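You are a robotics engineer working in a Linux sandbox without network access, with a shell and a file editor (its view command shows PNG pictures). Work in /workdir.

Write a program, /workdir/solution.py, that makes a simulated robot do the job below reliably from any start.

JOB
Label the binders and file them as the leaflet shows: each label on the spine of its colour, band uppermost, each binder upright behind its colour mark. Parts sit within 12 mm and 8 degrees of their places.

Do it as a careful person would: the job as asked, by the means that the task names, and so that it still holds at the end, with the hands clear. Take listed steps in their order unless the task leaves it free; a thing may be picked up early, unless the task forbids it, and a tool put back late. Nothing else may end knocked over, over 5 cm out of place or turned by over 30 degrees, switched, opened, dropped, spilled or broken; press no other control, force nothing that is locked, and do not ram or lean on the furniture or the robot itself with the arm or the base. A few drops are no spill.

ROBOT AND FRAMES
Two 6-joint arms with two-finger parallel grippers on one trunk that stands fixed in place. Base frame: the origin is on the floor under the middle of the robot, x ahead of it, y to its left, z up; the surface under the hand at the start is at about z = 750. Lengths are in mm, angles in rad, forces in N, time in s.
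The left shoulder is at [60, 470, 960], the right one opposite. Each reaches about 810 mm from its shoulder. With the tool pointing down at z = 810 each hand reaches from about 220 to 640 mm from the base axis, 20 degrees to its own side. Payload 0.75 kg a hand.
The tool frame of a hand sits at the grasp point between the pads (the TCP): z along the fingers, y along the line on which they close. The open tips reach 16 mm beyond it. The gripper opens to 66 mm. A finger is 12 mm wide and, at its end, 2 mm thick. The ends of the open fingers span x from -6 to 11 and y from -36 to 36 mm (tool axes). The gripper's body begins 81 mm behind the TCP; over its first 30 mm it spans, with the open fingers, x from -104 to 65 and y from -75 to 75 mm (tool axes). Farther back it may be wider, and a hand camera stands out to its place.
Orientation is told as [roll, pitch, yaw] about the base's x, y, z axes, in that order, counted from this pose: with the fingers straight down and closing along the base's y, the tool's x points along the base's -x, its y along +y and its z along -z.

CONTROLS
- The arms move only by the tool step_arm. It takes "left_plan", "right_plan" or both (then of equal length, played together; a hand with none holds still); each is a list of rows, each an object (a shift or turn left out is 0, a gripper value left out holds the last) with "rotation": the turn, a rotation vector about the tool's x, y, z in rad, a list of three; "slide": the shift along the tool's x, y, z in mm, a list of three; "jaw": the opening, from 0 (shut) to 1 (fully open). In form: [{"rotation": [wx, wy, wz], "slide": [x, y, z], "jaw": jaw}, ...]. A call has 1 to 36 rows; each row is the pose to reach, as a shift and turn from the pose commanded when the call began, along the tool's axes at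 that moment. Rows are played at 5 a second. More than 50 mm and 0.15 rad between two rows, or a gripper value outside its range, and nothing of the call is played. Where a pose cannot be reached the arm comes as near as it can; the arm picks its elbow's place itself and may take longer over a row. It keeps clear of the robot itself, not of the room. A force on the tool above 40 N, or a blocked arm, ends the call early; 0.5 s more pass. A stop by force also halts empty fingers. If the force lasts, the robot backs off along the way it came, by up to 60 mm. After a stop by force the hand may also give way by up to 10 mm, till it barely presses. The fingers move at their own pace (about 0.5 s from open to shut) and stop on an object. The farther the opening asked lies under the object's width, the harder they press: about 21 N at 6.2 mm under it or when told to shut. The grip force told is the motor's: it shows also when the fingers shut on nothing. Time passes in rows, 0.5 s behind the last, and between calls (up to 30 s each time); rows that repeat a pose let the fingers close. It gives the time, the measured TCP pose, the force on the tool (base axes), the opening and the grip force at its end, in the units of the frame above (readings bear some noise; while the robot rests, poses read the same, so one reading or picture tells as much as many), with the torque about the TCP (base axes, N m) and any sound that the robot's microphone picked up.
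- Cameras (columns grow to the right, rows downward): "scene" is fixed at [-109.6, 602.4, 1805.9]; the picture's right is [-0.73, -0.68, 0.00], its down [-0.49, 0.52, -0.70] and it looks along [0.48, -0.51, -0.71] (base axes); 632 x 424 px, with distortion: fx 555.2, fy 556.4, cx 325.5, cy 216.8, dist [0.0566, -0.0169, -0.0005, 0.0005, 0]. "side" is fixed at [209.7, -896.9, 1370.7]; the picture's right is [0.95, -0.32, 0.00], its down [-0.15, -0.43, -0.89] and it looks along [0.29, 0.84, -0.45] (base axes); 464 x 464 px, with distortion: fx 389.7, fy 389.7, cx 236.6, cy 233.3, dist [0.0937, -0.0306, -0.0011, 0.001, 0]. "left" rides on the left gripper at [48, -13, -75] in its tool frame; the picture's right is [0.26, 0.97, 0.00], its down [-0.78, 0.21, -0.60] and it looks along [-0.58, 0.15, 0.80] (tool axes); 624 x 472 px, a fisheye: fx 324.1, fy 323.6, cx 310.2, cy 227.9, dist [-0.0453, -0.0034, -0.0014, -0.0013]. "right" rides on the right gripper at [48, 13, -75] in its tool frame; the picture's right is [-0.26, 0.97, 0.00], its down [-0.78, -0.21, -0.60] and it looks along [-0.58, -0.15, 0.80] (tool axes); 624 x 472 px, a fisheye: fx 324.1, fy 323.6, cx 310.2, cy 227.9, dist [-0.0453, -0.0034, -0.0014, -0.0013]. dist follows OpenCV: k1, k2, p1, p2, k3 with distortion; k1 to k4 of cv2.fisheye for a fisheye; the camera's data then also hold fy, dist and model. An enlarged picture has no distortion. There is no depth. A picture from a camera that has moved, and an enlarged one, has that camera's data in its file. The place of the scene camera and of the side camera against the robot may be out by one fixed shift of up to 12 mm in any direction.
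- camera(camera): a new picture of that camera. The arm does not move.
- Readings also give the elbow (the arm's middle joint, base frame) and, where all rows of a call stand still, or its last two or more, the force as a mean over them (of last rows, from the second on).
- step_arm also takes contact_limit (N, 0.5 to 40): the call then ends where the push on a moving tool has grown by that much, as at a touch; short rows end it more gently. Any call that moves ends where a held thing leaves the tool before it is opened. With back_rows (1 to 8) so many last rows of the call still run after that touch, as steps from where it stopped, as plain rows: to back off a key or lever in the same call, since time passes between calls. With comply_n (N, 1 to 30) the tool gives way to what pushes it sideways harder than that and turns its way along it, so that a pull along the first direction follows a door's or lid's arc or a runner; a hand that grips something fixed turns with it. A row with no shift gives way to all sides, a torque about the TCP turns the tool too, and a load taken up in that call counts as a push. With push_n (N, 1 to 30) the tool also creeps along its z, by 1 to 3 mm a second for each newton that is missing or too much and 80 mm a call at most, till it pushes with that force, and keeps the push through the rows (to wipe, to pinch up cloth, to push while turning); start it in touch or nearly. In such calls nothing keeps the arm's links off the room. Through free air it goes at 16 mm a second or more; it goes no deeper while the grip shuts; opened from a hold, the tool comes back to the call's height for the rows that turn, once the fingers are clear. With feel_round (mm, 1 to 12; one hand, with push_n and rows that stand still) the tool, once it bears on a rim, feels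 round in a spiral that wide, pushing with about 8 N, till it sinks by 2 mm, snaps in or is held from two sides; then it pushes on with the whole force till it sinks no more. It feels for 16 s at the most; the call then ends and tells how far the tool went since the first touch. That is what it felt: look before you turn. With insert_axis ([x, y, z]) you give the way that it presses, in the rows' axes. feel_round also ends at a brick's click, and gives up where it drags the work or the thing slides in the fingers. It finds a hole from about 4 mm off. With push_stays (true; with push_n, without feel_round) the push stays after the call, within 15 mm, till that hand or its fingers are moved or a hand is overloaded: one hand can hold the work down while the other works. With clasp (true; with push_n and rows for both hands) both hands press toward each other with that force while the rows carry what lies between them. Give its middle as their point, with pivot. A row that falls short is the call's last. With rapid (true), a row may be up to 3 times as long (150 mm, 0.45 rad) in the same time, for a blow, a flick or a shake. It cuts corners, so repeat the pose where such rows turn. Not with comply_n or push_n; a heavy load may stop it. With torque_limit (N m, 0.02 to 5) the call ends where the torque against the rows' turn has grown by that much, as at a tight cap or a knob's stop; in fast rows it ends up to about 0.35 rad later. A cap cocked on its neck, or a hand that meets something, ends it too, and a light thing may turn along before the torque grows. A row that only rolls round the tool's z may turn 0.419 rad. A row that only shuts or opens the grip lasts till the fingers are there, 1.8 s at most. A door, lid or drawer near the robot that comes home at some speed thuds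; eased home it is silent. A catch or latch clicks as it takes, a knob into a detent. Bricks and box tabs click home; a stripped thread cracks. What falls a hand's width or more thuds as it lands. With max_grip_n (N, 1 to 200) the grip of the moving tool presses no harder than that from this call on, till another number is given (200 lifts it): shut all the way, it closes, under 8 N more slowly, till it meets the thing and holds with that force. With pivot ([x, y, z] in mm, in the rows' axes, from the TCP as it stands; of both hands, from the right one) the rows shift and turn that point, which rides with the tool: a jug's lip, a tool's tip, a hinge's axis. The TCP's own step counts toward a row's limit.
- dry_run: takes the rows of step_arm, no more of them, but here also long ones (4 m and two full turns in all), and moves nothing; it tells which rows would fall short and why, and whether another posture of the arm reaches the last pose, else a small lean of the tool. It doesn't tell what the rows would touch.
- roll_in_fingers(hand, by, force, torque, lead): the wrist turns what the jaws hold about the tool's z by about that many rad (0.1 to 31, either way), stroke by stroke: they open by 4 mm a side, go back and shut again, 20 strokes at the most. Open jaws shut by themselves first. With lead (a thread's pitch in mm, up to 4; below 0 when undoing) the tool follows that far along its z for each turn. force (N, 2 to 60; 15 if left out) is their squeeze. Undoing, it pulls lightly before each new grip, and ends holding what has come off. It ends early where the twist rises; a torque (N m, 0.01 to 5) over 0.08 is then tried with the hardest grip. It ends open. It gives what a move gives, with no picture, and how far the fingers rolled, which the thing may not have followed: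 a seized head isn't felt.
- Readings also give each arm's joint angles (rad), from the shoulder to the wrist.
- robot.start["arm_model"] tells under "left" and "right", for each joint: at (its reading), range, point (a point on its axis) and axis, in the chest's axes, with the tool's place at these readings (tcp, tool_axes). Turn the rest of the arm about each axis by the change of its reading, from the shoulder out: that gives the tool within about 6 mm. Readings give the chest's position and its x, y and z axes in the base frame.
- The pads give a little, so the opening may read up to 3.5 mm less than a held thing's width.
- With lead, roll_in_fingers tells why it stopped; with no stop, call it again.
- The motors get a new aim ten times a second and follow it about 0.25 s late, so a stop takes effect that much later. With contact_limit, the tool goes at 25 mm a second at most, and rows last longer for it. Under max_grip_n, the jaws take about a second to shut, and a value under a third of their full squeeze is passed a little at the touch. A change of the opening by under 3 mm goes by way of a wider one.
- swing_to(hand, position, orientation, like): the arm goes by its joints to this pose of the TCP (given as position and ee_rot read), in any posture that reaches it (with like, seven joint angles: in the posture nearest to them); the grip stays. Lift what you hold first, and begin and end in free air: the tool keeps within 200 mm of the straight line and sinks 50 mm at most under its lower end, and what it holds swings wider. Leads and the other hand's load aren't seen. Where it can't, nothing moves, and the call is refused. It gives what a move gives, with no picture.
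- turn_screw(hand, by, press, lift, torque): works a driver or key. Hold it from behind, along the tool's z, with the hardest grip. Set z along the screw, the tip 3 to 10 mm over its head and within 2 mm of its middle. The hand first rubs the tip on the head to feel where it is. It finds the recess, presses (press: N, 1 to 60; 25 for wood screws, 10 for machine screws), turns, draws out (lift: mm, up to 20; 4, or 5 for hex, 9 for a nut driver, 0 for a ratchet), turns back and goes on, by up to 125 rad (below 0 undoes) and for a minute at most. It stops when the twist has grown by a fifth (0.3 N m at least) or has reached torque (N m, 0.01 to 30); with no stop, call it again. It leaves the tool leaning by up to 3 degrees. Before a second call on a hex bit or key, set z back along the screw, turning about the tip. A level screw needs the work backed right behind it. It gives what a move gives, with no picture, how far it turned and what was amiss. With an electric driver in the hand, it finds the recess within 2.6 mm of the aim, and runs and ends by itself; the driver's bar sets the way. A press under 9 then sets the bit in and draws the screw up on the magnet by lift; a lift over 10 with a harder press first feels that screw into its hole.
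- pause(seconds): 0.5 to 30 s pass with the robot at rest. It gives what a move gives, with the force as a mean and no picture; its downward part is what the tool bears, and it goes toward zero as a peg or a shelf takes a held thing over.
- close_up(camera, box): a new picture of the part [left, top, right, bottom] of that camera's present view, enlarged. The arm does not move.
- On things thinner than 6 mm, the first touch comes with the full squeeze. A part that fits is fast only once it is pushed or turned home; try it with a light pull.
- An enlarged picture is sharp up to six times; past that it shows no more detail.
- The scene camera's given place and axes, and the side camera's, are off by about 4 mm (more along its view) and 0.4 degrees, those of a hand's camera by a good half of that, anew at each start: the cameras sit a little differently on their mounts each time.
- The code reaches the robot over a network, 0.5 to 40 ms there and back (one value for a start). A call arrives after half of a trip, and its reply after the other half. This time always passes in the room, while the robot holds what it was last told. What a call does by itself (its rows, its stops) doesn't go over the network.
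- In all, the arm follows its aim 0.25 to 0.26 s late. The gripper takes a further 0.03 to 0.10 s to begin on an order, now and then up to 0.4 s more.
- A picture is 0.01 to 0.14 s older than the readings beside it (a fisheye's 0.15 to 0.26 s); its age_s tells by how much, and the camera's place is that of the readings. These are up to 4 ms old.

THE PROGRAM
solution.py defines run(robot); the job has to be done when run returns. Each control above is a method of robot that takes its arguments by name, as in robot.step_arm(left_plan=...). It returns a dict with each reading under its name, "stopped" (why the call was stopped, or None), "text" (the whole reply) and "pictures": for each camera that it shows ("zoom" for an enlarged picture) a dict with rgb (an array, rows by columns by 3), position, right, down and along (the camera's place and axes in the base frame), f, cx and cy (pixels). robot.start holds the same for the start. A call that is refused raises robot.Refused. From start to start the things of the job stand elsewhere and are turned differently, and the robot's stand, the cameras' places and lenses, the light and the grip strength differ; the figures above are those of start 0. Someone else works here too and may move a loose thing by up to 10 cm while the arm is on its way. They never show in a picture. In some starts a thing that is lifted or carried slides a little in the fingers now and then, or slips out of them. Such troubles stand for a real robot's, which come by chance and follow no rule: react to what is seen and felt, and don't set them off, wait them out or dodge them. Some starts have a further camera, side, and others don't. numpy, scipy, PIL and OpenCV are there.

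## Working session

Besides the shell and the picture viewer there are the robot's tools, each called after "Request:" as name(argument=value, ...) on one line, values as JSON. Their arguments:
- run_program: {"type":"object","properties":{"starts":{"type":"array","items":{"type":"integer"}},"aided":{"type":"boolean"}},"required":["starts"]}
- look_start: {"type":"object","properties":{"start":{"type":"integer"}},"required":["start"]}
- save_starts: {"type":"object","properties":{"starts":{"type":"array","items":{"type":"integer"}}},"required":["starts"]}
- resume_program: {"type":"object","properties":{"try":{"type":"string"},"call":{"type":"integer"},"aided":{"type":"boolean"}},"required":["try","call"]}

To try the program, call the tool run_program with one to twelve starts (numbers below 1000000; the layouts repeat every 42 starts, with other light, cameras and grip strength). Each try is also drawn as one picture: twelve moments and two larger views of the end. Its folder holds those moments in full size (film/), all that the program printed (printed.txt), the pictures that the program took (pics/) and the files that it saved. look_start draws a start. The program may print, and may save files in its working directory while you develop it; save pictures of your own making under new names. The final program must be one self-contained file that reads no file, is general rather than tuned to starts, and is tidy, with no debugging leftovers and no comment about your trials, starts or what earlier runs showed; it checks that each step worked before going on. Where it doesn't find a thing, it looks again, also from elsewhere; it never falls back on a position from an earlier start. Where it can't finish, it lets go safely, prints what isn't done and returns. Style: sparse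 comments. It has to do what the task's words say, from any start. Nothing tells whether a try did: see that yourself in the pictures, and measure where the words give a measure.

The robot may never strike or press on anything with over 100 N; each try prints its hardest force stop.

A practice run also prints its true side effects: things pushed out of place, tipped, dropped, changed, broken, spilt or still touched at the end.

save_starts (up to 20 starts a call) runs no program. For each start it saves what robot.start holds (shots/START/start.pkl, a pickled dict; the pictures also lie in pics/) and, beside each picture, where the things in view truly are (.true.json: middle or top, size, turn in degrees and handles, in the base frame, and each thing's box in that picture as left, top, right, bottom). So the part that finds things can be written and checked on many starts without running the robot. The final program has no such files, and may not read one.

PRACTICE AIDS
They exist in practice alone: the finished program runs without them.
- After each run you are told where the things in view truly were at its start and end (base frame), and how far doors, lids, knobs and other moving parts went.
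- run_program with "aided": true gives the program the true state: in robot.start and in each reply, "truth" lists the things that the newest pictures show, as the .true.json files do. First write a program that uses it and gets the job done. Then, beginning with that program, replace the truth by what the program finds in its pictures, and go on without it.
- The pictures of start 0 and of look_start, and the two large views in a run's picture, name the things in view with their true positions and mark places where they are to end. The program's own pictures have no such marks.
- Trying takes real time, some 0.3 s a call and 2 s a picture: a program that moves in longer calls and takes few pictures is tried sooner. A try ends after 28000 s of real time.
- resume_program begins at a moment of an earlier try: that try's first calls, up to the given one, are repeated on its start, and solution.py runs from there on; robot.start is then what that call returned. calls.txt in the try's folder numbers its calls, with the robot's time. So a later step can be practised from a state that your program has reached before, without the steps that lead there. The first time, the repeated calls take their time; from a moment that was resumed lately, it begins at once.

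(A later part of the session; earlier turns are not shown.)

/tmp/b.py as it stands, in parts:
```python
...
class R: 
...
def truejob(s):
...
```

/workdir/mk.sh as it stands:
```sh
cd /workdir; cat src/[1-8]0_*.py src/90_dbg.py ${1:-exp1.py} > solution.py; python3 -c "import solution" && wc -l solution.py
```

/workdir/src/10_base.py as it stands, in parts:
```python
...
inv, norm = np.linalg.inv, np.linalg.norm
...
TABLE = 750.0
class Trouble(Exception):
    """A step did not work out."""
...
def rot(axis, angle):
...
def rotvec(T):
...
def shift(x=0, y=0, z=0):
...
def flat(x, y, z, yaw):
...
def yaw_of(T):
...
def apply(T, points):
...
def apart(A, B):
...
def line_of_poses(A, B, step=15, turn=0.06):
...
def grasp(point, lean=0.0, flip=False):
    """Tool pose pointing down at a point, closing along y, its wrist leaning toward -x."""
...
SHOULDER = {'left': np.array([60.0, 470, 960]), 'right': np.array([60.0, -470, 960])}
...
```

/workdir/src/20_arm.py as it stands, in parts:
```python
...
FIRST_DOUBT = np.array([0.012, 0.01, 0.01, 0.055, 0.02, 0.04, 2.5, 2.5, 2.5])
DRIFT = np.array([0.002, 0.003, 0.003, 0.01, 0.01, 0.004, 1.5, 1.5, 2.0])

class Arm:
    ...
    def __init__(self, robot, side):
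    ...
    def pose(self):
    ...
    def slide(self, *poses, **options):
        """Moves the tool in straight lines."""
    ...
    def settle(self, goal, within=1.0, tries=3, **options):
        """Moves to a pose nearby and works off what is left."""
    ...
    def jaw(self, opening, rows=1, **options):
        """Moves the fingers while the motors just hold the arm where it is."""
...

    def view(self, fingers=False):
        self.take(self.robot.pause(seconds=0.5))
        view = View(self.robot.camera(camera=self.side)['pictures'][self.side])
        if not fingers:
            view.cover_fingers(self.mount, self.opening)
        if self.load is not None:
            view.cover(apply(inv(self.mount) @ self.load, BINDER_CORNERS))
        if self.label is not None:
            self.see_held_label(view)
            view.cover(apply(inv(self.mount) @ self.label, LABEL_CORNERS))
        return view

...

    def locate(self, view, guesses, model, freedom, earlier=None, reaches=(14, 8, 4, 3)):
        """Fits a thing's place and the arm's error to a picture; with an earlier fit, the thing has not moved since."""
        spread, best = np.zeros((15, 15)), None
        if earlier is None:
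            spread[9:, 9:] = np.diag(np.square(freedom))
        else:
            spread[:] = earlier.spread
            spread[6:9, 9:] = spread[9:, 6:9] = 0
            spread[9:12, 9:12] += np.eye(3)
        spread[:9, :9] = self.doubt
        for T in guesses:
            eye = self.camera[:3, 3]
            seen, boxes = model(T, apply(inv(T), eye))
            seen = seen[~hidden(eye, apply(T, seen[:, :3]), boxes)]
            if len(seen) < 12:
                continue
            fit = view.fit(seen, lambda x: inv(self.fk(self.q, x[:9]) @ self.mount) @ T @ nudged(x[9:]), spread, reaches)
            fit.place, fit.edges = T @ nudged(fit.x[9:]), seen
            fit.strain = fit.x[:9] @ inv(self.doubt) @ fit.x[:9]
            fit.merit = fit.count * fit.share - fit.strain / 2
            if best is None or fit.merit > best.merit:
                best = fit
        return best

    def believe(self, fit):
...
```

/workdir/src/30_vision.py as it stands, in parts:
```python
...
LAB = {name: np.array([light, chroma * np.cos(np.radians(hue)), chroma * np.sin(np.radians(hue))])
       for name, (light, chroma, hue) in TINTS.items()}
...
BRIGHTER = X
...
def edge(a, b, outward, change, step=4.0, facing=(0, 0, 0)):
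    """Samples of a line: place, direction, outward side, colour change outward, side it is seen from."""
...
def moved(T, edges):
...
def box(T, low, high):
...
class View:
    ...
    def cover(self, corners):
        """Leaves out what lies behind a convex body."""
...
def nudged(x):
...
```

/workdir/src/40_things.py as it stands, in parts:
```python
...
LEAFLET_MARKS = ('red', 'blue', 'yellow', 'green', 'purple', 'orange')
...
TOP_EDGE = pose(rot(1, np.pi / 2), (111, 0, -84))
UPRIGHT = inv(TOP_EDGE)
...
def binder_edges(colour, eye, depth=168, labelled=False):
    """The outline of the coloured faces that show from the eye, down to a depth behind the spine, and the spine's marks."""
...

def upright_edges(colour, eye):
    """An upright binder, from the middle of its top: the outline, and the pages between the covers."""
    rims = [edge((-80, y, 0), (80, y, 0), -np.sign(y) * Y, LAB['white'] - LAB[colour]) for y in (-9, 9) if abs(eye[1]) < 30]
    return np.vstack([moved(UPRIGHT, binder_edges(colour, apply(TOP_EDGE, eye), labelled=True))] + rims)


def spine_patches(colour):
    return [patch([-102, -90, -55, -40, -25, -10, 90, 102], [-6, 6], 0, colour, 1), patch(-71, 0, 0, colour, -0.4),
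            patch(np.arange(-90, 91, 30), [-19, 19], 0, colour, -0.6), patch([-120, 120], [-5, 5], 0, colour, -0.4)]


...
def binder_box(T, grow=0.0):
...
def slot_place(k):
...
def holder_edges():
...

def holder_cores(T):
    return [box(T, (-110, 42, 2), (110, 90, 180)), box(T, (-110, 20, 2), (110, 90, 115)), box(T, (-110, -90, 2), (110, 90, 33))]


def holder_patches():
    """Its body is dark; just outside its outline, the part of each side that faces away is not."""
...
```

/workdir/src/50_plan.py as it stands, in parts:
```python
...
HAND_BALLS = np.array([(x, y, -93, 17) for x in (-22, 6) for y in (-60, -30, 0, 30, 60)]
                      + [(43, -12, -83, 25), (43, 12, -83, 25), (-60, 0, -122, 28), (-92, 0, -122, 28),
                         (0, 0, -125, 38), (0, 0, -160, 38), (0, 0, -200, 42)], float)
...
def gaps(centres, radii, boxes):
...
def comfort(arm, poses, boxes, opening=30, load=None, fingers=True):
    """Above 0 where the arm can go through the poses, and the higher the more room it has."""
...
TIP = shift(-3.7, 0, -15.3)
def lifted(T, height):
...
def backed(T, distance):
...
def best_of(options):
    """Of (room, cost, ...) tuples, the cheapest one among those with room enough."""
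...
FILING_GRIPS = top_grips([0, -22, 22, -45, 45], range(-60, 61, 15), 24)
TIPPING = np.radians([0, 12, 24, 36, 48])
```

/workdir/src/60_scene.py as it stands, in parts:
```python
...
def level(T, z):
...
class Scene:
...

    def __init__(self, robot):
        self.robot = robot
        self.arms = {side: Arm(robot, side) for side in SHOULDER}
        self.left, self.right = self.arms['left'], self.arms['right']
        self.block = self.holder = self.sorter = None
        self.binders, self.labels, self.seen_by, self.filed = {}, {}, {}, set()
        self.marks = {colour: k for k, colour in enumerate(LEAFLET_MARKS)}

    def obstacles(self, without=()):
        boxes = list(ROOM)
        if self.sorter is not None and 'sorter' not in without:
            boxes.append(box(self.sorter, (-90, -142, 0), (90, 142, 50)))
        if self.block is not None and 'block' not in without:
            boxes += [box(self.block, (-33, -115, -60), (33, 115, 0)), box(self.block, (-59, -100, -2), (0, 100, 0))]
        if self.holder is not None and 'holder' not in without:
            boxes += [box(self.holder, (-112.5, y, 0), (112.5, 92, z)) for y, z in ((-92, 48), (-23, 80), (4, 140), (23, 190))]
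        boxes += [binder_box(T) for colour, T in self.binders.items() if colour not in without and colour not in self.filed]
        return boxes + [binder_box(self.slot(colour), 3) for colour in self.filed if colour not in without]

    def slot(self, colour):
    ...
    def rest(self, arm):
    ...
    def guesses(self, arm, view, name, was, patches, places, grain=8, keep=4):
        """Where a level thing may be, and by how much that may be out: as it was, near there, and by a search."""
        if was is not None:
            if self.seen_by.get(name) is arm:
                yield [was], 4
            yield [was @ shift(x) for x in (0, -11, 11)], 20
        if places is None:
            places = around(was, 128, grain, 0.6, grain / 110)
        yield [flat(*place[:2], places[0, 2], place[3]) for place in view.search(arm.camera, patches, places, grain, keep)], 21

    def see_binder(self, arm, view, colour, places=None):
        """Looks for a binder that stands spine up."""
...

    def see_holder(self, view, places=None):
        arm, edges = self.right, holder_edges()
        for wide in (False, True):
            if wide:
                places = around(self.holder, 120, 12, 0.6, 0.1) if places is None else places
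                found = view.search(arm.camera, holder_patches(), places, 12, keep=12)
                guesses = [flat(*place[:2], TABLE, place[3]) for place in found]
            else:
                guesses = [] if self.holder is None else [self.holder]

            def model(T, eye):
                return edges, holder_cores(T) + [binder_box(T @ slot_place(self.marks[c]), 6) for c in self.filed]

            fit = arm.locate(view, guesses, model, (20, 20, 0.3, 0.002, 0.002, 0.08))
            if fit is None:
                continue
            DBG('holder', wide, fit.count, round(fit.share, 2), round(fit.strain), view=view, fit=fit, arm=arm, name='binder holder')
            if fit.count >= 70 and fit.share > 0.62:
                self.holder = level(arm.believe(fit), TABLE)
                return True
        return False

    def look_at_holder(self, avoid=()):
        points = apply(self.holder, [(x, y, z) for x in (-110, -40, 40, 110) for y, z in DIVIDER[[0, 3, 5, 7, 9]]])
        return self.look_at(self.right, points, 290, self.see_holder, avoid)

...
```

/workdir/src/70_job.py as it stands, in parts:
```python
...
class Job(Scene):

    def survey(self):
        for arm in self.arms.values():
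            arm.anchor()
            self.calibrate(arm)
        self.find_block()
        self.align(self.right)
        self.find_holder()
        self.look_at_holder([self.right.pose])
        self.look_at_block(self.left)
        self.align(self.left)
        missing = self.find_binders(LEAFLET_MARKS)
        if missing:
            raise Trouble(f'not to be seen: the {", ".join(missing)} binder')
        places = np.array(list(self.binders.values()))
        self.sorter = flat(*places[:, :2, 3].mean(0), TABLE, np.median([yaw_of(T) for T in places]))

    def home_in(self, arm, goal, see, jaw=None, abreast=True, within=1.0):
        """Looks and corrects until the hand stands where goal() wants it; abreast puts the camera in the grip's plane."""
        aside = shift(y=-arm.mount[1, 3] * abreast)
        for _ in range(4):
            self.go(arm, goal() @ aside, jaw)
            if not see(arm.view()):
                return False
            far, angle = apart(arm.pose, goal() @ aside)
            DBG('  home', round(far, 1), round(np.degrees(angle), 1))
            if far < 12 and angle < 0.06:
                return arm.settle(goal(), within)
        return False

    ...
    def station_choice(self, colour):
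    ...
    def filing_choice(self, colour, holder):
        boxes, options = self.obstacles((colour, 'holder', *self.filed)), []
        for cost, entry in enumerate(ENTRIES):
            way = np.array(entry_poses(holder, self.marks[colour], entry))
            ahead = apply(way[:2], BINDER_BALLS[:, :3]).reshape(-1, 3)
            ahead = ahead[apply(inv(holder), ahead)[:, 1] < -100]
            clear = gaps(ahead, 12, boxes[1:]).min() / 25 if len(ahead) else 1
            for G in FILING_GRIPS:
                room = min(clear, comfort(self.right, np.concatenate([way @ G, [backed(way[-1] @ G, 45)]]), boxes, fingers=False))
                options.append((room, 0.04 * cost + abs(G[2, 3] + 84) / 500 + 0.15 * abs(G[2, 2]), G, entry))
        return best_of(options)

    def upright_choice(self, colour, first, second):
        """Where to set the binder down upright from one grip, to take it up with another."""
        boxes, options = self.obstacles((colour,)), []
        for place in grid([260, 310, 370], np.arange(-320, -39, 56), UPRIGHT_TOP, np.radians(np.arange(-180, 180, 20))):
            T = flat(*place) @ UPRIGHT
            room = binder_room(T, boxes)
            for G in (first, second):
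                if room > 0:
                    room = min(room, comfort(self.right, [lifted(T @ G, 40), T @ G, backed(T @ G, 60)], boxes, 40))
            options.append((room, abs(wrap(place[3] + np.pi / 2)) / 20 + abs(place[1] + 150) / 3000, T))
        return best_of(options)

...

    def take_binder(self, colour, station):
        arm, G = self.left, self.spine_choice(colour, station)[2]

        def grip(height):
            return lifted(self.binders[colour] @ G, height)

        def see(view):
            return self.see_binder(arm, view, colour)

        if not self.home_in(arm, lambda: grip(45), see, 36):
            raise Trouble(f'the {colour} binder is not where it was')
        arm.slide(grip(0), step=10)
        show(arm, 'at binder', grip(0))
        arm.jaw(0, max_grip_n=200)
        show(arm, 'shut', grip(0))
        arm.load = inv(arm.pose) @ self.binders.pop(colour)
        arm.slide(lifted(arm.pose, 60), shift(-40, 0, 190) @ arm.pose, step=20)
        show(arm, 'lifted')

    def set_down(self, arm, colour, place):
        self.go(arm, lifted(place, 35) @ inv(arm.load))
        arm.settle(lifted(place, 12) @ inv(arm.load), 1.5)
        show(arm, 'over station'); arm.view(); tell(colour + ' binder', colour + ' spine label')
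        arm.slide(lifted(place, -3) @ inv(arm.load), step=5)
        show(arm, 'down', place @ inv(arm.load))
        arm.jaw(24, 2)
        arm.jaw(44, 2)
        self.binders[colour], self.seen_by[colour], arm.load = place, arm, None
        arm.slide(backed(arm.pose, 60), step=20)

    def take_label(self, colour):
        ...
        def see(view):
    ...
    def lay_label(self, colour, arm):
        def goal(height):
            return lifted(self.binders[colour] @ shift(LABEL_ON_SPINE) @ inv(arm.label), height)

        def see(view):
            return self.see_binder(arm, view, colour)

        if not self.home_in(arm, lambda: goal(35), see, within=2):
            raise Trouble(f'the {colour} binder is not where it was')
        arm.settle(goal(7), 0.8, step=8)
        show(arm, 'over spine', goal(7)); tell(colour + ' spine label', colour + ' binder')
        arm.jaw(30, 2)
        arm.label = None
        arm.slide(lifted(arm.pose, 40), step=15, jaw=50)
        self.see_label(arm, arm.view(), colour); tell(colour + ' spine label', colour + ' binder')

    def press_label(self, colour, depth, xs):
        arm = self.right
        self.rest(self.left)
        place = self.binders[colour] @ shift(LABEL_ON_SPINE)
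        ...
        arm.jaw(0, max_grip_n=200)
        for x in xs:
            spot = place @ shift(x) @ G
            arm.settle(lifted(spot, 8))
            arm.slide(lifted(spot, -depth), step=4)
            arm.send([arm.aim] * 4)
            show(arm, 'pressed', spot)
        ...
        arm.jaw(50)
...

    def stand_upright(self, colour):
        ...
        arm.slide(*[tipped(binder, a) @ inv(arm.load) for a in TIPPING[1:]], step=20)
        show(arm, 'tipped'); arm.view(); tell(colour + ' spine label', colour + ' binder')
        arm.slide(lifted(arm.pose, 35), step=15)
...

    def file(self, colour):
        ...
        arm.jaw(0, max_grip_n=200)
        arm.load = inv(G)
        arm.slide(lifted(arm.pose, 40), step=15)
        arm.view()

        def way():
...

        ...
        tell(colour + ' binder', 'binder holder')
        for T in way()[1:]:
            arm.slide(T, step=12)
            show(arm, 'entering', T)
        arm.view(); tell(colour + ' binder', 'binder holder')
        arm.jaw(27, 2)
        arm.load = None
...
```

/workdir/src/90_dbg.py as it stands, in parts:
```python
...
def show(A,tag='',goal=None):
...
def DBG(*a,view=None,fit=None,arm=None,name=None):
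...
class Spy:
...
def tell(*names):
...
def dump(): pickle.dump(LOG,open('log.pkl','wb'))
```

View /workdir/v/a.png

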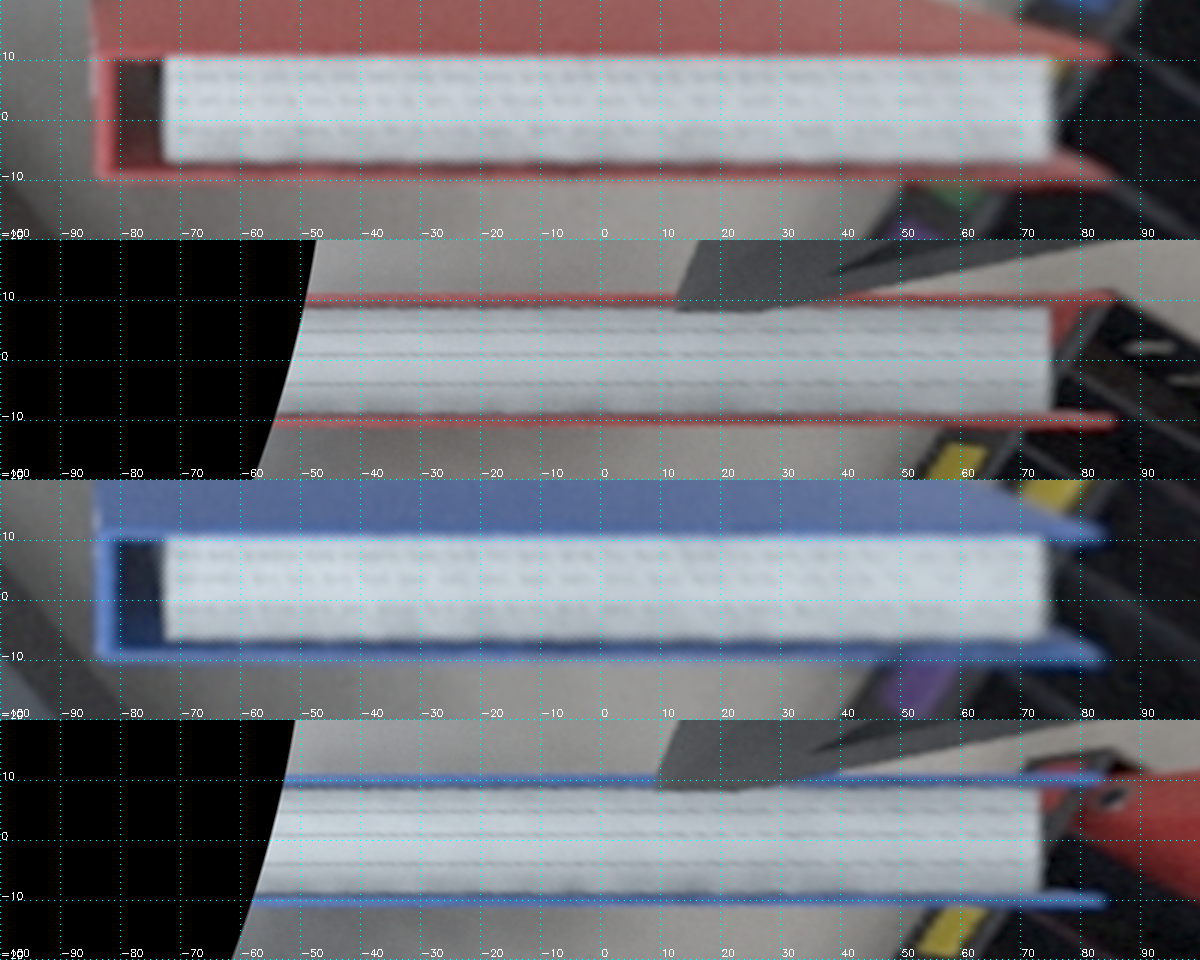

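```bash
cd /workdir; python3 - <<'E'
s=open('src/40_things.py').read()
a=s.index('def upright_edges'); b=s.index('def spine_patches')
s=s[:a]+'''def top_edges(colour, eye):
    """What shows within a binder's top, from its middle: the pages between the covers, and the rim of the spine."""
    tint = LAB[colour] * (0, 1, 1)
    parts = [edge((x, -7, -3), (x, 7, -3), np.sign(x) * X, -BRIGHTER, 2) for x in (-74, 76)]
    parts += [edge((-70, y, 0), (70, y, 0), -np.sign(y) * Y, LAB['white'] - LAB[colour]) for y in (-9, 9)
              if eye[1] * np.sign(y) > -14]
    if eye[0] > -84:
        parts.append(edge((-84, -10, 0), (-84, 10, 0), -X, -tint, 2))
    return np.vstack(parts)


def upright_edges(colour, eye):
    return np.vstack([moved(UPRIGHT, binder_edges(colour, apply(TOP_EDGE, eye), labelled=True)), top_edges(colour, eye)])


'''+s[b:]
open('src/40_things.py','w').write(s)

s=open('src/20_arm.py').read()
s=s.replace("""    def view(self, fingers=False):""","""    def view(self, fingers=False, top=False):""")
s=s.replace("""        if self.load is not None:
            view.cover(""","""        if self.load is not None:
            if top:
                self.see_held_top(view)
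            view.cover(""")
s=s.replace("""    def locate(self""","""    def see_held_top(self, view):
        top = inv(self.mount) @ self.load @ TOP_EDGE
        edges = top_edges(self.colour, inv(top)[:3, 3])
        fits = [(view.fit(edges, lambda x: top @ guess @ nudged(x), np.diag(np.square([4, 1, 3, 0.003, 0.04, 0.006])), (12, 6, 3)), guess)
                for guess in (np.eye(4), shift(z=-8), shift(8), shift(-8), pose(rot(1, 0.1)), pose(rot(1, -0.1)))]
        fit, guess = max(fits, key=lambda pair: pair[0].count + 4 * (pair is fits[0]))
        change = guess @ nudged(fit.x)
        DBG('held top', fit.count, round(fit.share, 2), change[:3, 3], np.degrees(rotvec(change)), f'#{view.n}')
        if fit.count >= 20 and fit.share > 0.6:
            self.load = self.load @ TOP_EDGE @ shift(change[0, 3], 0, change[2, 3]) @ pose(rot(1, rotvec(change)[1])) @ UPRIGHT

    def locate(self""")
s=s.replace("fit.merit = fit.count * fit.share - fit.strain / 2","fit.merit = fit.count * fit.share - fit.strain / 2 - 0.4 * min(20, apart(T, guesses[0])[0])")
s=s.replace("DRIFT = np.array([0.002, 0.003, 0.003, 0.01, 0.01, 0.004, 1.5, 1.5, 2.0])","DRIFT = np.array([0.002, 0.003, 0.003, 0.012, 0.012, 0.005, 2.2, 2.2, 2.0])")
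open('src/20_arm.py','w').write(s)

s=open('src/60_scene.py').read()
s=s.replace("yield [was @ shift(x) for x in (0, -11, 11)], 20","yield [was @ shift(x, y) for x in (0, -11, 11) for y in (0, -9, 9)], 10")
a=s.index('    def see_holder'); b=s.index('    def look_at_holder')
s=s[:a]+'''    def see_holder(self, view, places=None):
        arm, edges = self.right, holder_edges()

        def model(T, eye):
            return edges, holder_cores(T) + [binder_box(T @ slot_place(self.marks[c]), 6) for c in self.filed]

        for guesses, doubt in self.guesses(arm, view, 'holder', self.holder, holder_patches(), places, 12, 12):
            fit = arm.locate(view, guesses, model, (doubt, doubt, 0.3, 0.002, 0.002, doubt / 250))
            if fit is None:
                continue
            DBG('holder', doubt, fit.count, round(fit.share, 2), round(fit.strain), view=view, fit=fit, arm=arm, name='binder holder')
            if fit.count >= 50 and fit.share > 0.6:
                self.holder, self.seen_by['holder'] = level(arm.believe(fit), TABLE), arm
                return True
        return False

'''+s[b:]
open('src/60_scene.py','w').write(s)

s=open('src/50_plan.py').read()
s=s.replace("TIPPING = np","""WALL_GRIPS = {side: [flat(111 * side, 12, 50, np.pi / 2) @ grasp((0, 0, 0), lean, flip) @ TIP
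                     for lean in (0.6, 0.8, 1.0) for flip in (False, True)] for side in (1, -1)}
TIPPING = np""")
open('src/50_plan.py','w').write(s)

s=open('src/40_things.py').read()
s=s.replace("def holder_cores(T):","""def holder_boxes(T):
    return [box(T, (-112.5, y, 0), (112.5, 92, z)) for y, z in ((-92, 48), (-23, 80), (4, 140), (23, 190))]


def holder_cores(T):""")
open('src/40_things.py','w').write(s)
s=open('src/60_scene.py').read()
s=s.replace("boxes += [box(self.holder, (-112.5, y, 0), (112.5, 92, z)) for y, z in ((-92, 48), (-23, 80), (4, 140), (23, 190))]","boxes += holder_boxes(self.holder)")
open('src/60_scene.py','w').write(s)

s=open('src/70_job.py').read()
s=s.replace("""        boxes, options = self.obstacles((colour, 'holder', *self.filed)), []
        for cost, entry""","""        boxes, options = self.obstacles((colour, 'holder', *self.filed)), []
        filled = [box(holder, (-112, -90, 0), (112, 90, 213))]
        for cost, entry""")
s=s.replace("[backed(way[-1] @ G, 45)]]), boxes, fingers=False))","[backed(way[-1] @ G, 45)]]), boxes + filled, fingers=False))")
s=s.replace("    def upright_choice(",'''    def drag_choice(self, target):
        """How to hold the holder's near wall, to draw it over the table to the target."""
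        boxes = self.obstacles(('holder', *self.filed))
        own = holder_boxes(np.eye(4)) + [binder_box(slot_place(self.marks[colour])) for colour in self.filed]
        feet = np.array([(x, y, 30) for x in (-112, 0, 112) for y in (-92, 0, 92)])
        way = np.array([self.holder] + line_of_poses(self.holder, target, 40, 0.2))
        free = gaps(apply(way, feet), 0, boxes[1:])
        clear = 1 if (free >= np.minimum(free[0], 15) - 2).all() or self.home is not None else -1
        return best_of((min(clear, (gaps(apply(G, HAND_BALLS[:, :3]), HAND_BALLS[:, 3], own).min() + 8) / 25,
                            comfort(self.right, np.concatenate([backed(way[:1] @ G, 55), way @ G, backed(way[-1:] @ G, 55)]), boxes, 24)),
                        0.1 * abs(G[2, 2] + 0.7), G) for G in WALL_GRIPS[self.near_side])

    def pull_choice(self, colours):
        """Where to draw the holder so that the right hand reaches the slots of these colours."""
        axis, straight = self.holder[:3, 0] * self.near_side, (SHOULDER['right'] - self.holder[:3, 3]) * (1, 1, 0)
        options = []
        for far in range(30, 200, 15):
            for way in (axis, axis + straight / norm(straight), straight):
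                target = shift(*way * far / norm(way)) @ self.holder
                room = self.drag_choice(target)[0]
                for colour in colours:
                    if room > 0:
                        room = min(room, self.filing_choice(colour, target)[0])
                options.append((room, far / 400, target))
            if best_of(options)[0] >= 0.7:
                break
        return best_of(options)

    def upright_choice(''')
s=s.replace('''    def survey(self):
''','''    def __init__(self, robot):
        super().__init__(robot)
        self.home, self.near_side = None, 1

    def survey(self):
''')
s=s.replace("""        self.look_at_holder([self.right.pose])
""","""        self.look_at_holder([self.right.pose])
        self.near_side = 1 if apply(inv(self.holder), SHOULDER['right'])[0] > 0 else -1
""")
s=s.replace("    def take_binder(",'''    def drag_holder(self, target):
        arm = self.right
        room, _, G = self.drag_choice(target)
        DBG('drag', room, self.holder[:2, 3], target[:2, 3], np.degrees(yaw_of(inv(self.holder) @ target)).round())
        if room <= 0:
            raise Trouble('the holder cannot be moved')
        if not self.home_in(arm, lambda: backed(self.holder @ G, 55), self.see_holder, 24, False, 2):
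            raise Trouble('the holder is not where it was')
        arm.slide(self.holder @ G, step=15)
        show(arm, 'at wall', self.holder @ G)
        arm.jaw(0, max_grip_n=200)
        show(arm, 'shut'); tell('binder holder')
        arm.slide(target @ G, step=8)
        show(arm, 'dragged', target @ G)
        self.holder = level(arm.pose @ inv(G), TABLE)
        arm.jaw(24, 2)
        arm.slide(backed(arm.pose, 55), step=15)
        self.seen_by.pop('holder')
        self.look_at_holder(); tell('binder holder')

    def place_holder(self, colours):
        """Draws the holder nearer for the slots that are out of reach, and puts it back once those are filled."""
        for _ in range(3):
            if self.home is not None:
                far, turned = apart(self.holder, self.home)
                target = shift(*(self.holder - self.home)[:3, 3] * min(1, 20 / far)) @ self.home
                if far < 35 and turned < 0.3:
                    self.home = None
                elif len(self.filed) >= 3 or self.filing_choice(colours[0], target)[0] > 0.5:
                    self.drag_holder(target)
                    continue
            if self.filing_choice(colours[0], self.holder)[0] > 0.3:
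                return
            target = self.pull_choice(colours[:3])[2]
            home = self.holder if self.home is None else self.home
            self.drag_holder(target)
            self.home = home

    def take_binder(''')
s=s.replace("""        arm.settle(goal(7), 0.8, step=8)
""","""        height = 7 + (arm.pose @ arm.label)[2, 3] - (arm.pose @ inv(TIP))[2, 3]
        arm.settle(goal(height), 1.5, 2, step=8)
""").replace("show(arm, 'over spine', goal(7))","show(arm, 'over spine', goal(height))")
s=s.replace("def press_label(self, colour, depth, xs):","def press_label(self, colour):").replace("for x in xs:","for x in (0, -22, 22):").replace("lifted(spot, -depth)","lifted(spot, -9)").replace("[arm.aim] * 4","[arm.aim] * 3")
s=s.replace("arm.settle(lifted(spot, 8))","arm.settle(lifted(spot, 8), 2)")
s=s.replace("""        arm.load = inv(G)
        arm.slide(lifted(arm.pose, 40), step=15)
        arm.view()
""","""        arm.load, arm.colour = inv(G), colour
        arm.slide(lifted(arm.pose, 40), step=15)
""")
s=s.replace("if not see(arm.view()):\n                return False\n            far, angle = apart(arm.pose, goal() @ aside)","if not see(arm.view(top=not abreast)):\n                return False\n            far, angle = apart(arm.pose, goal() @ aside)")
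s=s.replace("""        for T in way()[1:]:
            arm.slide(T, step=12)
            show(arm, 'entering', T)
        arm.view(); tell(colour + ' binder', 'binder holder')
""","""        arm.slide(*way()[1:-3], step=12)
        arm.settle(way()[-3], 2, 2, step=12)
        show(arm, 'entering', way()[-3])
        arm.slide(*way()[-2:], step=10)
        show(arm, 'down', way()[-1])
        self.see_holder(arm.view(top=True)); tell(colour + ' binder', 'binder holder')
        D = inv(self.slot(colour)) @ arm.pose @ arm.load; DBG('in slot', D[:3, 3], np.degrees(rotvec(D)))
""")
s=s.replace("show(arm, 'over station'); arm.view(); tell(colour + ' binder', colour + ' spine label')","show(arm, 'over station')")
s=s.replace("show(arm, 'tipped'); arm.view(); tell(colour + ' spine label', colour + ' binder')","show(arm, 'tipped')")
s=s.replace("lifted(place, -3)","lifted(place, -2)")
open('src/70_job.py','w').write(s)
E
cat > exp1.py <<'E'
def run(robot):
    S=Job(Spy(robot))
    try:
        S.survey()
        todo=sorted(LEAFLET_MARKS,key=lambda c:S.marks[c]*S.near_side)
        for k,c in enumerate(todo):
            DBG('=====',c)
            S.place_holder(todo[k:])
            room,_,st=S.station_choice(c); DBG('station',room,st[:2,3],np.degrees(yaw_of(st)).round())
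            S.rest(S.right)
            S.take_binder(c,st); S.set_down(S.left,c,st); S.see_binder(S.left,S.left.view(),c)
            A=S.take_label(c); S.lay_label(c,A); S.press_label(c)
            S.stand_upright(c); S.file(c)
        S.rest(S.right)
    except Exception as e:
        import traceback; DBG(traceback.format_exc()); print('FAILED',c if 'c' in dir() else '',e,[f.name for f in traceback.extract_tb(e.__traceback__)][1:])
        robot.pause(seconds=2)
    finally: dump()
E
bash mk.sh; cat > /tmp/c.py <<'E'
exec(open('/tmp/b.py').read().split("if __name__")[0])
for s in range(40):
    J=truejob(s); t=time.time(); J.near_side=1 if apply(inv(J.holder), SHOULDER['right'])[0] > 0 else -1
    todo=sorted(LEAFLET_MARKS,key=lambda c:J.marks[c]*J.near_side)
    f=[round(float(J.filing_choice(c,J.holder)[0]),1) for c in todo]
    if min(f)>.3: 
        if min(f)<.6: print(s,f)
        continue
    r,c,T=J.pull_choice(todo[:3]); H=J.holder; J.home=H; J.holder=T; J.filed=set(todo[:3])
    print(s,f,'pull',round(r,2),round(c*400),'back',round(J.drag_choice(H)[0],2),round(time.time()-t,1))
E
python3 /tmp/c.py
```

```text
1450 solution.py
0 [-1.3, -0.1, 0.7, 0.9, 1.0, 1.0] pull 0.68 60 back 1 14.8
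1 [-2.2, -0.8, 0.5, 0.9, 1.0, 1.0] pull 0.73 90 back 1 3.6
2 [-2.4, -1.4, -0.6, 0.1, 0.7, 0.7] pull 0.67 135 back 1 12.5
3 [-0.6, 0.7, 1.0, 0.9, 1.0, 1.0] pull 0.36 30 back 0.36 6.2
4 [-2.6, -1.1, 0.1, 0.9, 1.0, 0.9] pull 0.75 90 back 1 2.6
5 [0.7, 0.7, 0.7, 0.5, 0.7, 0.8]
8 [-0.1, 0.6, 1.0, 0.9, 1.0, 1.0] pull 0.71 30 back 1 1.2
9 [-0.6, 0.6, 0.6, 0.8, 1.0, 1.0] pull 0.63 45 back 1 21.1
12 [-1.5, -0.9, 0.2, 0.7, 0.8, 1.0] pull 0.95 120 back 1 1.9
15 [-1.6, -0.9, 0.2, 1.0, 1.0, 1.0] pull 0.73 90 back 1 3.8
18 [-1.3, -0.6, 0.9, 0.8, 0.8, 0.7] pull 0.8 75 back 1 3.2
19 [-0.2, 0.7, 1.0, 1.0, 1.0, 1.0] pull 0.79 30 back 1 1.9
21 [-0.8, 0.3, 0.7, 0.9, 0.7, 0.8] pull 0.53 45 back 0.53 10.7
25 [-2.8, -2.3, -1.1, -0.5, 0.9, 1.0] pull 0.73 135 back 1 3.9
26 [-1.3, -0.6, 0.6, 1.0, 1.0, 1.0] pull 0.68 75 back 1 15.4
31 [-1.0, -0.3, 0.8, 1.0, 1.0, 1.0] pull 0.95 60 back 1 3.3
32 [-1.9, -1.2, -0.5, 0.4, 0.8, 1.0] pull 0.72 120 back 1 4.2
36 [-0.5, 0.3, 0.5, 0.7, 0.9, 1.0] pull 0.68 90 back 1 19.1
```

```bash
cd /workdir; sed -i 's/elif len(self.filed) >= 3 or/elif len(self.filed) >= 4 or/; s/if best_of(options)\[0\] >= 0.7:/if best_of(options)[0] >= 0.6:/' src/70_job.py; bash mk.sh
```

```text
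1450 solution.py
```

Request:
run_program(starts=[1,2,3,5,7,10,20,25], aided=true)

```text
start 1: the program ran to its end; ended at 216 s after 138 calls; force stops 0; side effects: lb binder orange is still touched; picture: runs/025_start1/film.png
truly, at the start (base frame, mm): binder holder middle [563.0, -376.0, 845.0], turned 13.0 degrees; red binder middle [451.0, 245.0, 842.0], turned -97.0 degrees; red spine label middle [460.0, -51.0, 810.0], turned -54.0 degrees; blue binder middle [467.0, 376.0, 842.0], turned -97.0 degrees; blue spine label middle [523.0, -138.0, 810.0], turned -54.0 degrees; yellow binder middle [441.0, 157.0, 842.0], turned -97.0 degrees; yellow spine label middle [439.0, -21.0, 810.0], turned -54.0 degrees; green binder middle [462.0, 332.0, 842.0], turned -97.0 degrees; green spine label middle [544.0, -168.0, 810.0], turned -54.0 degrees; purple binder middle [446.0, 201.0, 842.0], turned -97.0 degrees; purple spine label middle [481.0, -80.0, 810.0], turned -54.0 degrees; orange binder middle [456.0, 288.0, 842.0], turned -97.0 degrees; orange spine label middle [502.0, -109.0, 810.0], turned -54.0 degrees; label block middle [512.0, -80.0, 780.0], turned -54.0 degrees; slotted sorter middle [454.0, 267.0, 775.0], turned -97.0 degrees
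truly, at the end (base frame, mm): binder holder middle [484.0, -396.0, 845.0], turned 12.0 degrees; red binder middle [451.0, 245.0, 842.0], turned -97.0 degrees; red spine label middle [460.0, -51.0, 810.0], turned -54.0 degrees; blue binder middle [467.0, 376.0, 842.0], turned -97.0 degrees; blue spine label middle [523.0, -138.0, 810.0], turned -54.0 degrees; yellow binder middle [441.0, 157.0, 842.0], turned -97.0 degrees; yellow spine label middle [439.0, -21.0, 810.0], turned -54.0 degrees; green binder middle [462.0, 332.0, 842.0], turned -97.0 degrees; green spine label middle [544.0, -168.0, 810.0], turned -54.0 degrees; purple binder middle [446.0, 201.0, 842.0], turned -97.0 degrees; purple spine label middle [481.0, -80.0, 810.0], turned -54.0 degrees; orange binder middle [314.0, -161.0, 902.0], turned -130.0 degrees; orange spine label middle [249.0, -107.0, 939.0], turned -130.0 degrees; label block middle [512.0, -80.0, 780.0], turned -54.0 degrees; leaflet middle [726.0, -22.0, 889.0], turned -78.0 degrees
FAILED orange the right arm finds no free way ['file', 'home_in', 'go', 'route']

start 2: the program ran to its end; ended at 225 s after 144 calls; force stops 0; side effects: lb binder orange is still touched; picture: runs/025_start2/film.png
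truly, at the start (base frame, mm): binder holder middle [607.0, -451.0, 845.0], turned 0.0 degrees; red binder middle [500.0, 246.0, 842.0], turned -63.0 degrees; red spine label middle [387.0, -52.0, 810.0], turned -72.0 degrees; blue binder middle [441.0, 364.0, 842.0], turned -63.0 degrees; blue spine label middle [421.0, -155.0, 810.0], turned -72.0 degrees; yellow binder middle [540.0, 167.0, 842.0], turned -63.0 degrees; yellow spine label middle [376.0, -18.0, 810.0], turned -72.0 degrees; green binder middle [461.0, 325.0, 842.0], turned -63.0 degrees; green spine label middle [432.0, -189.0, 810.0], turned -72.0 degrees; purple binder middle [520.0, 207.0, 842.0], turned -63.0 degrees; purple spine label middle [398.0, -86.0, 810.0], turned -72.0 degrees; orange binder middle [481.0, 285.0, 842.0], turned -63.0 degrees; orange spine label middle [409.0, -121.0, 810.0], turned -72.0 degrees; label block middle [428.0, -96.0, 780.0], turned -72.0 degrees; leaflet middle [666.0, -136.0, 889.0], turned -102.0 degrees; slotted sorter middle [490.0, 266.0, 775.0], turned -63.0 degrees
truly, at the end (base frame, mm): binder holder middle [399.0, -446.0, 845.0], turned 0.0 degrees; red binder middle [500.0, 246.0, 842.0], turned -63.0 degrees; red spine label middle [387.0, -52.0, 810.0], turned -72.0 degrees; blue binder middle [441.0, 364.0, 842.0], turned -63.0 degrees; blue spine label middle [421.0, -155.0, 810.0], turned -72.0 degrees; yellow binder middle [540.0, 167.0, 842.0], turned -63.0 degrees; yellow spine label middle [376.0, -18.0, 810.0], turned -72.0 degrees; green binder middle [461.0, 325.0, 842.0], turned -63.0 degrees; green spine label middle [432.0, -189.0, 810.0], turned -72.0 degrees; purple binder middle [520.0, 207.0, 842.0], turned -63.0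 degrees; purple spine label middle [398.0, -86.0, 810.0], turned -72.0 degrees; orange binder middle [483.0, -471.0, 1063.0], turned -1.0 degrees; orange spine label middle [482.0, -555.0, 1103.0], turned -1.0 degrees
FAILED orange the holder is not where it was ['file']

start 3: the program ran to its end; ended at 200 s after 140 calls; force stops 0; side effects: lb binder orange is still touched; picture: runs/025_start3/film.png
truly, at the start (base frame, mm): binder holder middle [594.0, -431.0, 845.0], turned 38.0 degrees; red binder middle [460.0, 235.0, 842.0], turned -120.0 degrees; red spine label middle [522.0, -25.0, 810.0], turned -118.0 degrees; blue binder middle [526.0, 350.0, 842.0], turned -120.0 degrees; blue spine label middle [471.0, -120.0, 810.0], turned -118.0 degrees; yellow binder middle [417.0, 159.0, 842.0], turned -120.0 degrees; yellow spine label middle [539.0, 7.0, 810.0], turned -118.0 degrees; green binder middle [504.0, 312.0, 842.0], turned -120.0 degrees; green spine label middle [454.0, -151.0, 810.0], turned -118.0 degrees; purple binder middle [439.0, 197.0, 842.0], turned -120.0 degrees; purple spine label middle [505.0, -56.0, 810.0], turned -118.0 degrees; orange binder middle [482.0, 273.0, 842.0], turned -120.0 degrees; orange spine label middle [488.0, -88.0, 810.0], turned -118.0 degrees; slotted sorter middle [471.0, 254.0, 775.0], turned -120.0 degrees; label block middle [519.0, -84.0, 780.0], turned -118.0 degrees
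truly, at the end (base frame, mm): binder holder middle [568.0, -439.0, 845.0], turned 38.0 degrees; red binder middle [460.0, 235.0, 842.0], turned -120.0 degrees; red spine label middle [522.0, -25.0, 810.0], turned -118.0 degrees; blue binder middle [526.0, 350.0, 842.0], turned -120.0 degrees; blue spine label middle [471.0, -120.0, 810.0], turned -118.0 degrees; yellow binder middle [417.0, 159.0, 842.0], turned -120.0 degrees; yellow spine label middle [539.0, 7.0, 810.0], turned -118.0 degrees; green binder middle [504.0, 312.0, 842.0], turned -120.0 degrees; green spine label middle [454.0, -151.0, 810.0], turned -118.0 degrees; purple binder middle [439.0, 197.0, 842.0], turned -120.0 degrees; purple spine label middle [505.0, -56.0, 810.0], turned -118.0 degrees; orange binder middle [657.0, -403.0, 1066.0], turned 39.0 degrees; orange spine label middle [708.0, -470.0, 1102.0], turned 39.0 degrees; leaflet middle [721.0, -71.0, 889.0], turned -99.0 degrees
truly, parts that move: clip box lid turns from 0 (shut) to 150 (open) degrees: -0 at the start, -0 to -0 on the way, -0 at the end
FAILED orange the holder is not where it was ['file']

start 5: the program ran to its end; ended at 68 s after 46 calls; force stops 0; side effects: none; picture: runs/025_start5/film.png
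truly, at the start (base frame, mm): binder holder middle [652.0, -462.0, 845.0], turned 101.0 degrees; red binder middle [501.0, 213.0, 842.0], turned -91.0 degrees; red spine label middle [506.0, -52.0, 810.0], turned -103.0 degrees; blue binder middle [502.0, 345.0, 842.0], turned -91.0 degrees; blue spine label middle [481.0, -157.0, 810.0], turned -103.0 degrees; yellow binder middle [500.0, 125.0, 842.0], turned -91.0 degrees; yellow spine label middle [514.0, -17.0, 810.0], turned -103.0 degrees; green binder middle [502.0, 301.0, 842.0], turned -91.0 degrees; green spine label middle [473.0, -192.0, 810.0], turned -103.0 degrees; purple binder middle [500.0, 169.0, 842.0], turned -91.0 degrees; purple spine label middle [498.0, -87.0, 810.0], turned -103.0 degrees; orange binder middle [501.0, 257.0, 842.0], turned -91.0 degrees; orange spine label middle [490.0, -122.0, 810.0], turned -103.0 degrees; thumb cap middle [500.0, 690.0, 758.0], turned -90.0 degrees; lower shell middle [510.0, 503.0, 760.0], turned -90.0 degrees; label block middle [519.0, -110.0, 780.0], turned -103.0 degrees
truly, at the end (base frame, mm): binder holder middle [652.0, -462.0, 845.0], turned 101.0 degrees; red binder middle [496.0, 213.0, 842.0], turned -91.0 degrees; red spine label middle [506.0, -52.0, 810.0], turned -103.0 degrees; blue binder middle [502.0, 345.0, 842.0], turned -91.0 degrees; blue spine label middle [481.0, -157.0, 810.0], turned -103.0 degrees; yellow binder middle [500.0, 125.0, 842.0], turned -91.0 degrees; yellow spine label middle [514.0, -17.0, 810.0], turned -103.0 degrees; green binder middle [502.0, 301.0, 842.0], turned -91.0 degrees; green spine label middle [473.0, -192.0, 810.0], turned -103.0 degrees; purple binder middle [500.0, 169.0, 842.0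], turned -91.0 degrees; purple spine label middle [498.0, -87.0, 810.0], turned -103.0 degrees; orange binder middle [501.0, 257.0, 842.0], turned -91.0 degrees; orange spine label middle [490.0, -122.0, 810.0], turned -103.0 degrees; slotted sorter middle [501.0, 235.0, 775.0], turned -91.0 degrees; leaflet middle [690.0, -55.0, 889.0], turned -92.0 degrees; lower shell middle [510.0, 503.0, 760.0], turned -90.0 degrees
FAILED red the left arm finds no free way ['set_down', 'go', 'route']

start 7: the program ran to its end; ended at 674 s after 549 calls; force stops 0; side effects: lb binder blue is still touched; picture: runs/025_start7/film.png
truly, at the start (base frame, mm): binder holder middle [453.0, -390.0, 845.0], turned -75.0 degrees; red binder middle [499.0, 235.0, 842.0], turned -83.0 degrees; red spine label middle [541.0, -46.0, 810.0], turned -116.0 degrees; blue binder middle [484.0, 366.0, 842.0], turned -83.0 degrees; blue spine label middle [493.0, -142.0, 810.0], turned -116.0 degrees; yellow binder middle [510.0, 147.0, 842.0], turned -83.0 degrees; yellow spine label middle [557.0, -13.0, 810.0], turned -116.0 degrees; green binder middle [489.0, 322.0, 842.0], turned -83.0 degrees; green spine label middle [477.0, -175.0, 810.0], turned -116.0 degrees; purple binder middle [504.0, 191.0, 842.0], turned -83.0 degrees; purple spine label middle [525.0, -78.0, 810.0], turned -116.0 degrees; orange binder middle [494.0, 278.0, 842.0], turned -83.0 degrees; orange spine label middle [509.0, -110.0, 810.0], turned -116.0 degrees; slotted sorter middle [497.0, 256.0, 775.0], turned -83.0 degrees; label block middle [540.0, -105.0, 780.0], turned -116.0 degrees; leaflet middle [709.0, -4.0, 889.0], turned -95.0 degrees
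truly, at the end (base frame, mm): binder holder middle [453.0, -390.0, 845.0], turned -75.0 degrees; red binder middle [499.0, 235.0, 842.0], turned -83.0 degrees; red spine label middle [541.0, -46.0, 810.0], turned -116.0 degrees; blue binder middle [343.0, -363.0, 955.0], turned -75.0 degrees; blue spine label middle [261.0, -384.0, 994.0], turned -75.0 degrees; yellow binder middle [449.0, -374.0, 867.0], turned -75.0 degrees; yellow spine label middle [368.0, -397.0, 906.0], turned -75.0 degrees; green binder middle [453.0, -409.0, 867.0], turned -75.0 degrees; green spine label middle [372.0, -430.0, 904.0], turned -75.0 degrees; purple binder middle [464.0, -445.0, 867.0], turned -75.0 degrees; purple spine label middle [383.0, -465.0, 905.0], turned -75.0 degrees; orange binder middle [476.0, -482.0, 867.0], turned -74.0 degrees; orange spine label middle [395.0, -505.0, 904.0], turned -74.0 degrees; label block middle [540.0, -105.0, 780.0], turned -116.0 degrees
FAILED blue the holder is not where it was ['file']

start 10: the program ran to its end; ended at 166 s after 124 calls; force stops 0; side effects: lb binder red is still touched; picture: runs/025_start10/film.png
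truly, at the start (base frame, mm): binder holder middle [580.0, -485.0, 845.0], turned 95.0 degrees; red binder middle [433.0, 197.0, 842.0], turned -108.0 degrees; red spine label middle [511.0, -22.0, 810.0], turned -123.0 degrees; blue binder middle [474.0, 322.0, 842.0], turned -108.0 degrees; blue spine label middle [452.0, -112.0, 810.0], turned -123.0 degrees; yellow binder middle [406.0, 113.0, 842.0], turned -108.0 degrees; yellow spine label middle [531.0, 8.0, 810.0], turned -123.0 degrees; green binder middle [460.0, 280.0, 842.0], turned -108.0 degrees; green spine label middle [433.0, -143.0, 810.0], turned -123.0 degrees; purple binder middle [420.0, 155.0, 842.0], turned -108.0 degrees; purple spine label middle [492.0, -52.0, 810.0], turned -123.0 degrees; orange binder middle [447.0, 238.0, 842.0], turned -108.0 degrees; orange spine label middle [472.0, -82.0, 810.0], turned -123.0 degrees; slotted sorter middle [440.0, 217.0, 775.0], turned -108.0 degrees; label block middle [503.0, -81.0, 780.0], turned -123.0 degrees
truly, at the end (base frame, mm): binder holder middle [580.0, -485.0, 845.0], turned 95.0 degrees; red binder middle [604.0, -578.0, 1081.0], turned 96.0 degrees; red spine label middle [688.0, -569.0, 1119.0], turned 96.0 degrees; blue binder middle [474.0, 322.0, 842.0], turned -108.0 degrees; blue spine label middle [452.0, -112.0, 810.0], turned -123.0 degrees; yellow binder middle [406.0, 113.0, 842.0], turned -107.0 degrees; yellow spine label middle [531.0, 8.0, 810.0], turned -123.0 degrees; green binder middle [460.0, 280.0, 842.0], turned -108.0 degrees; green spine label middle [433.0, -143.0, 810.0], turned -123.0 degrees; purple binder middle [420.0, 155.0, 842.0], turned -108.0 degrees; purple spine label middle [492.0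, -52.0, 810.0], turned -123.0 degrees; orange binder middle [447.0, 238.0, 842.0], turned -108.0 degrees; orange spine label middle [472.0, -82.0, 810.0], turned -123.0 degrees; paper cup middle [675.0, -718.0, 803.0], turned 90.0 degrees; lower shell middle [460.0, 504.0, 760.0], turned -90.0 degrees
FAILED red the holder is not where it was ['file']

start 20: the program ran to its end; ended at 275 s after 218 calls; force stops 0; side effects: none; picture: runs/025_start20/film.png
truly, at the start (base frame, mm): binder holder middle [536.0, -417.0, 845.0], turned -98.0 degrees; red binder middle [465.0, 254.0, 842.0], turned -115.0 degrees; red spine label middle [510.0, -14.0, 810.0], turned -67.0 degrees; blue binder middle [521.0, 374.0, 842.0], turned -115.0 degrees; blue spine label middle [553.0, -113.0, 810.0], turned -67.0 degrees; yellow binder middle [427.0, 175.0, 842.0], turned -115.0 degrees; yellow spine label middle [496.0, 20.0, 810.0], turned -67.0 degrees; green binder middle [502.0, 334.0, 842.0], turned -115.0 degrees; green spine label middle [567.0, -146.0, 810.0], turned -67.0 degrees; purple binder middle [446.0, 214.0, 842.0], turned -115.0 degrees; purple spine label middle [525.0, -47.0, 810.0], turned -67.0 degrees; orange binder middle [483.0, 294.0, 842.0], turned -115.0 degrees; orange spine label middle [539.0, -80.0, 810.0], turned -67.0 degrees; slotted sorter middle [474.0, 274.0, 775.0], turned -115.0 degrees; label block middle [555.0, -53.0, 780.0], turned -67.0 degrees; leaflet middle [710.0, -61.0, 889.0], turned -91.0 degrees
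truly, at the end (base frame, mm): binder holder middle [537.0, -417.0, 845.0], turned -98.0 degrees; red binder middle [552.0, -328.0, 867.0], turned -98.0 degrees; red spine label middle [469.0, -316.0, 904.0], turned -98.0 degrees; blue binder middle [284.0, -57.0, 834.0], turned 174.0 degrees; blue spine label middle [280.0, -97.0, 918.0], turned 174.0 degrees; yellow binder middle [429.0, 173.0, 842.0], turned -115.0 degrees; yellow spine label middle [496.0, 19.0, 810.0], turned -67.0 degrees; green binder middle [502.0, 334.0, 842.0], turned -115.0 degrees; green spine label middle [567.0, -146.0, 810.0], turned -67.0 degrees; purple binder middle [446.0, 214.0, 842.0], turned -115.0 degrees; purple spine label middle [525.0, -47.0, 810.0], turned -67.0 degrees; orange binder middle [484.0, 294.0, 842.0], turned -115.0 degrees; orange spine label middle [539.0, -80.0, 810.0], turned -67.0 degrees; label block middle [555.0, -53.0, 780.0], turned -67.0 degrees
FAILED blue the blue binder is not where it was ['stand_upright']

start 25: the program ran to its end; ended at 451 s after 358 calls; force stops 0; side effects: lb binder yellow is still touched; picture: runs/025_start25/film.png
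truly, at the start (base frame, mm): binder holder middle [629.0, -521.0, 845.0], turned 179.0 degrees; red binder middle [539.0, 172.0, 842.0], turned -89.0 degrees; red spine label middle [496.0, -74.0, 810.0], turned -114.0 degrees; blue binder middle [538.0, 304.0, 842.0], turned -89.0 degrees; blue spine label middle [453.0, -173.0, 810.0], turned -114.0 degrees; yellow binder middle [540.0, 84.0, 842.0], turned -89.0 degrees; yellow spine label middle [510.0, -41.0, 810.0], turned -114.0 degrees; green binder middle [539.0, 260.0, 842.0], turned -89.0 degrees; green spine label middle [438.0, -206.0, 810.0], turned -114.0 degrees; purple binder middle [540.0, 128.0, 842.0], turned -89.0 degrees; purple spine label middle [481.0, -107.0, 810.0], turned -114.0 degrees; orange binder middle [539.0, 216.0, 842.0], turned -89.0 degrees; orange spine label middle [467.0, -140.0, 810.0], turned -114.0 degrees; thumb cap middle [500.0, 690.0, 758.0], turned -90.0 degrees; lower shell middle [510.0, 503.0, 760.0], turned -90.0 degrees; battery cover middle [620.0, 503.0, 757.0], turned -90.0 degrees
truly, at the end (base frame, mm): binder holder middle [506.0, -520.0, 845.0], turned -180.0 degrees; red binder middle [598.0, -520.0, 867.0], turned 179.0 degrees; red spine label middle [598.0, -436.0, 906.0], turned 179.0 degrees; blue binder middle [561.0, -515.0, 867.0], turned -180.0 degrees; blue spine label middle [560.0, -431.0, 905.0], turned 180.0 degrees; yellow binder middle [524.0, -430.0, 953.0], turned -180.0 degrees; yellow spine label middle [524.0, -345.0, 989.0], turned -180.0 degrees; green binder middle [539.0, 260.0, 842.0], turned -89.0 degrees; green spine label middle [438.0, -206.0, 810.0], turned -114.0 degrees; purple binder middle [540.0, 128.0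, 842.0], turned -89.0 degrees; purple spine label middle [481.0, -107.0, 810.0], turned -114.0 degrees; orange binder middle [539.0, 216.0, 842.0], turned -89.0 degrees; orange spine label middle [467.0, -140.0, 810.0], turned -114.0 degrees; label block middle [498.0, -134.0, 780.0], turned -114.0 degrees; paper cup middle [725.0, -718.0, 803.0], turned 90.0 degrees
truly, parts that move: clip box lid turns from 0 (shut) to 150 (open) degrees: -0 at the start, -0 to -0 on the way, -0 at the end
FAILED yellow the holder is not where it was ['file']
```

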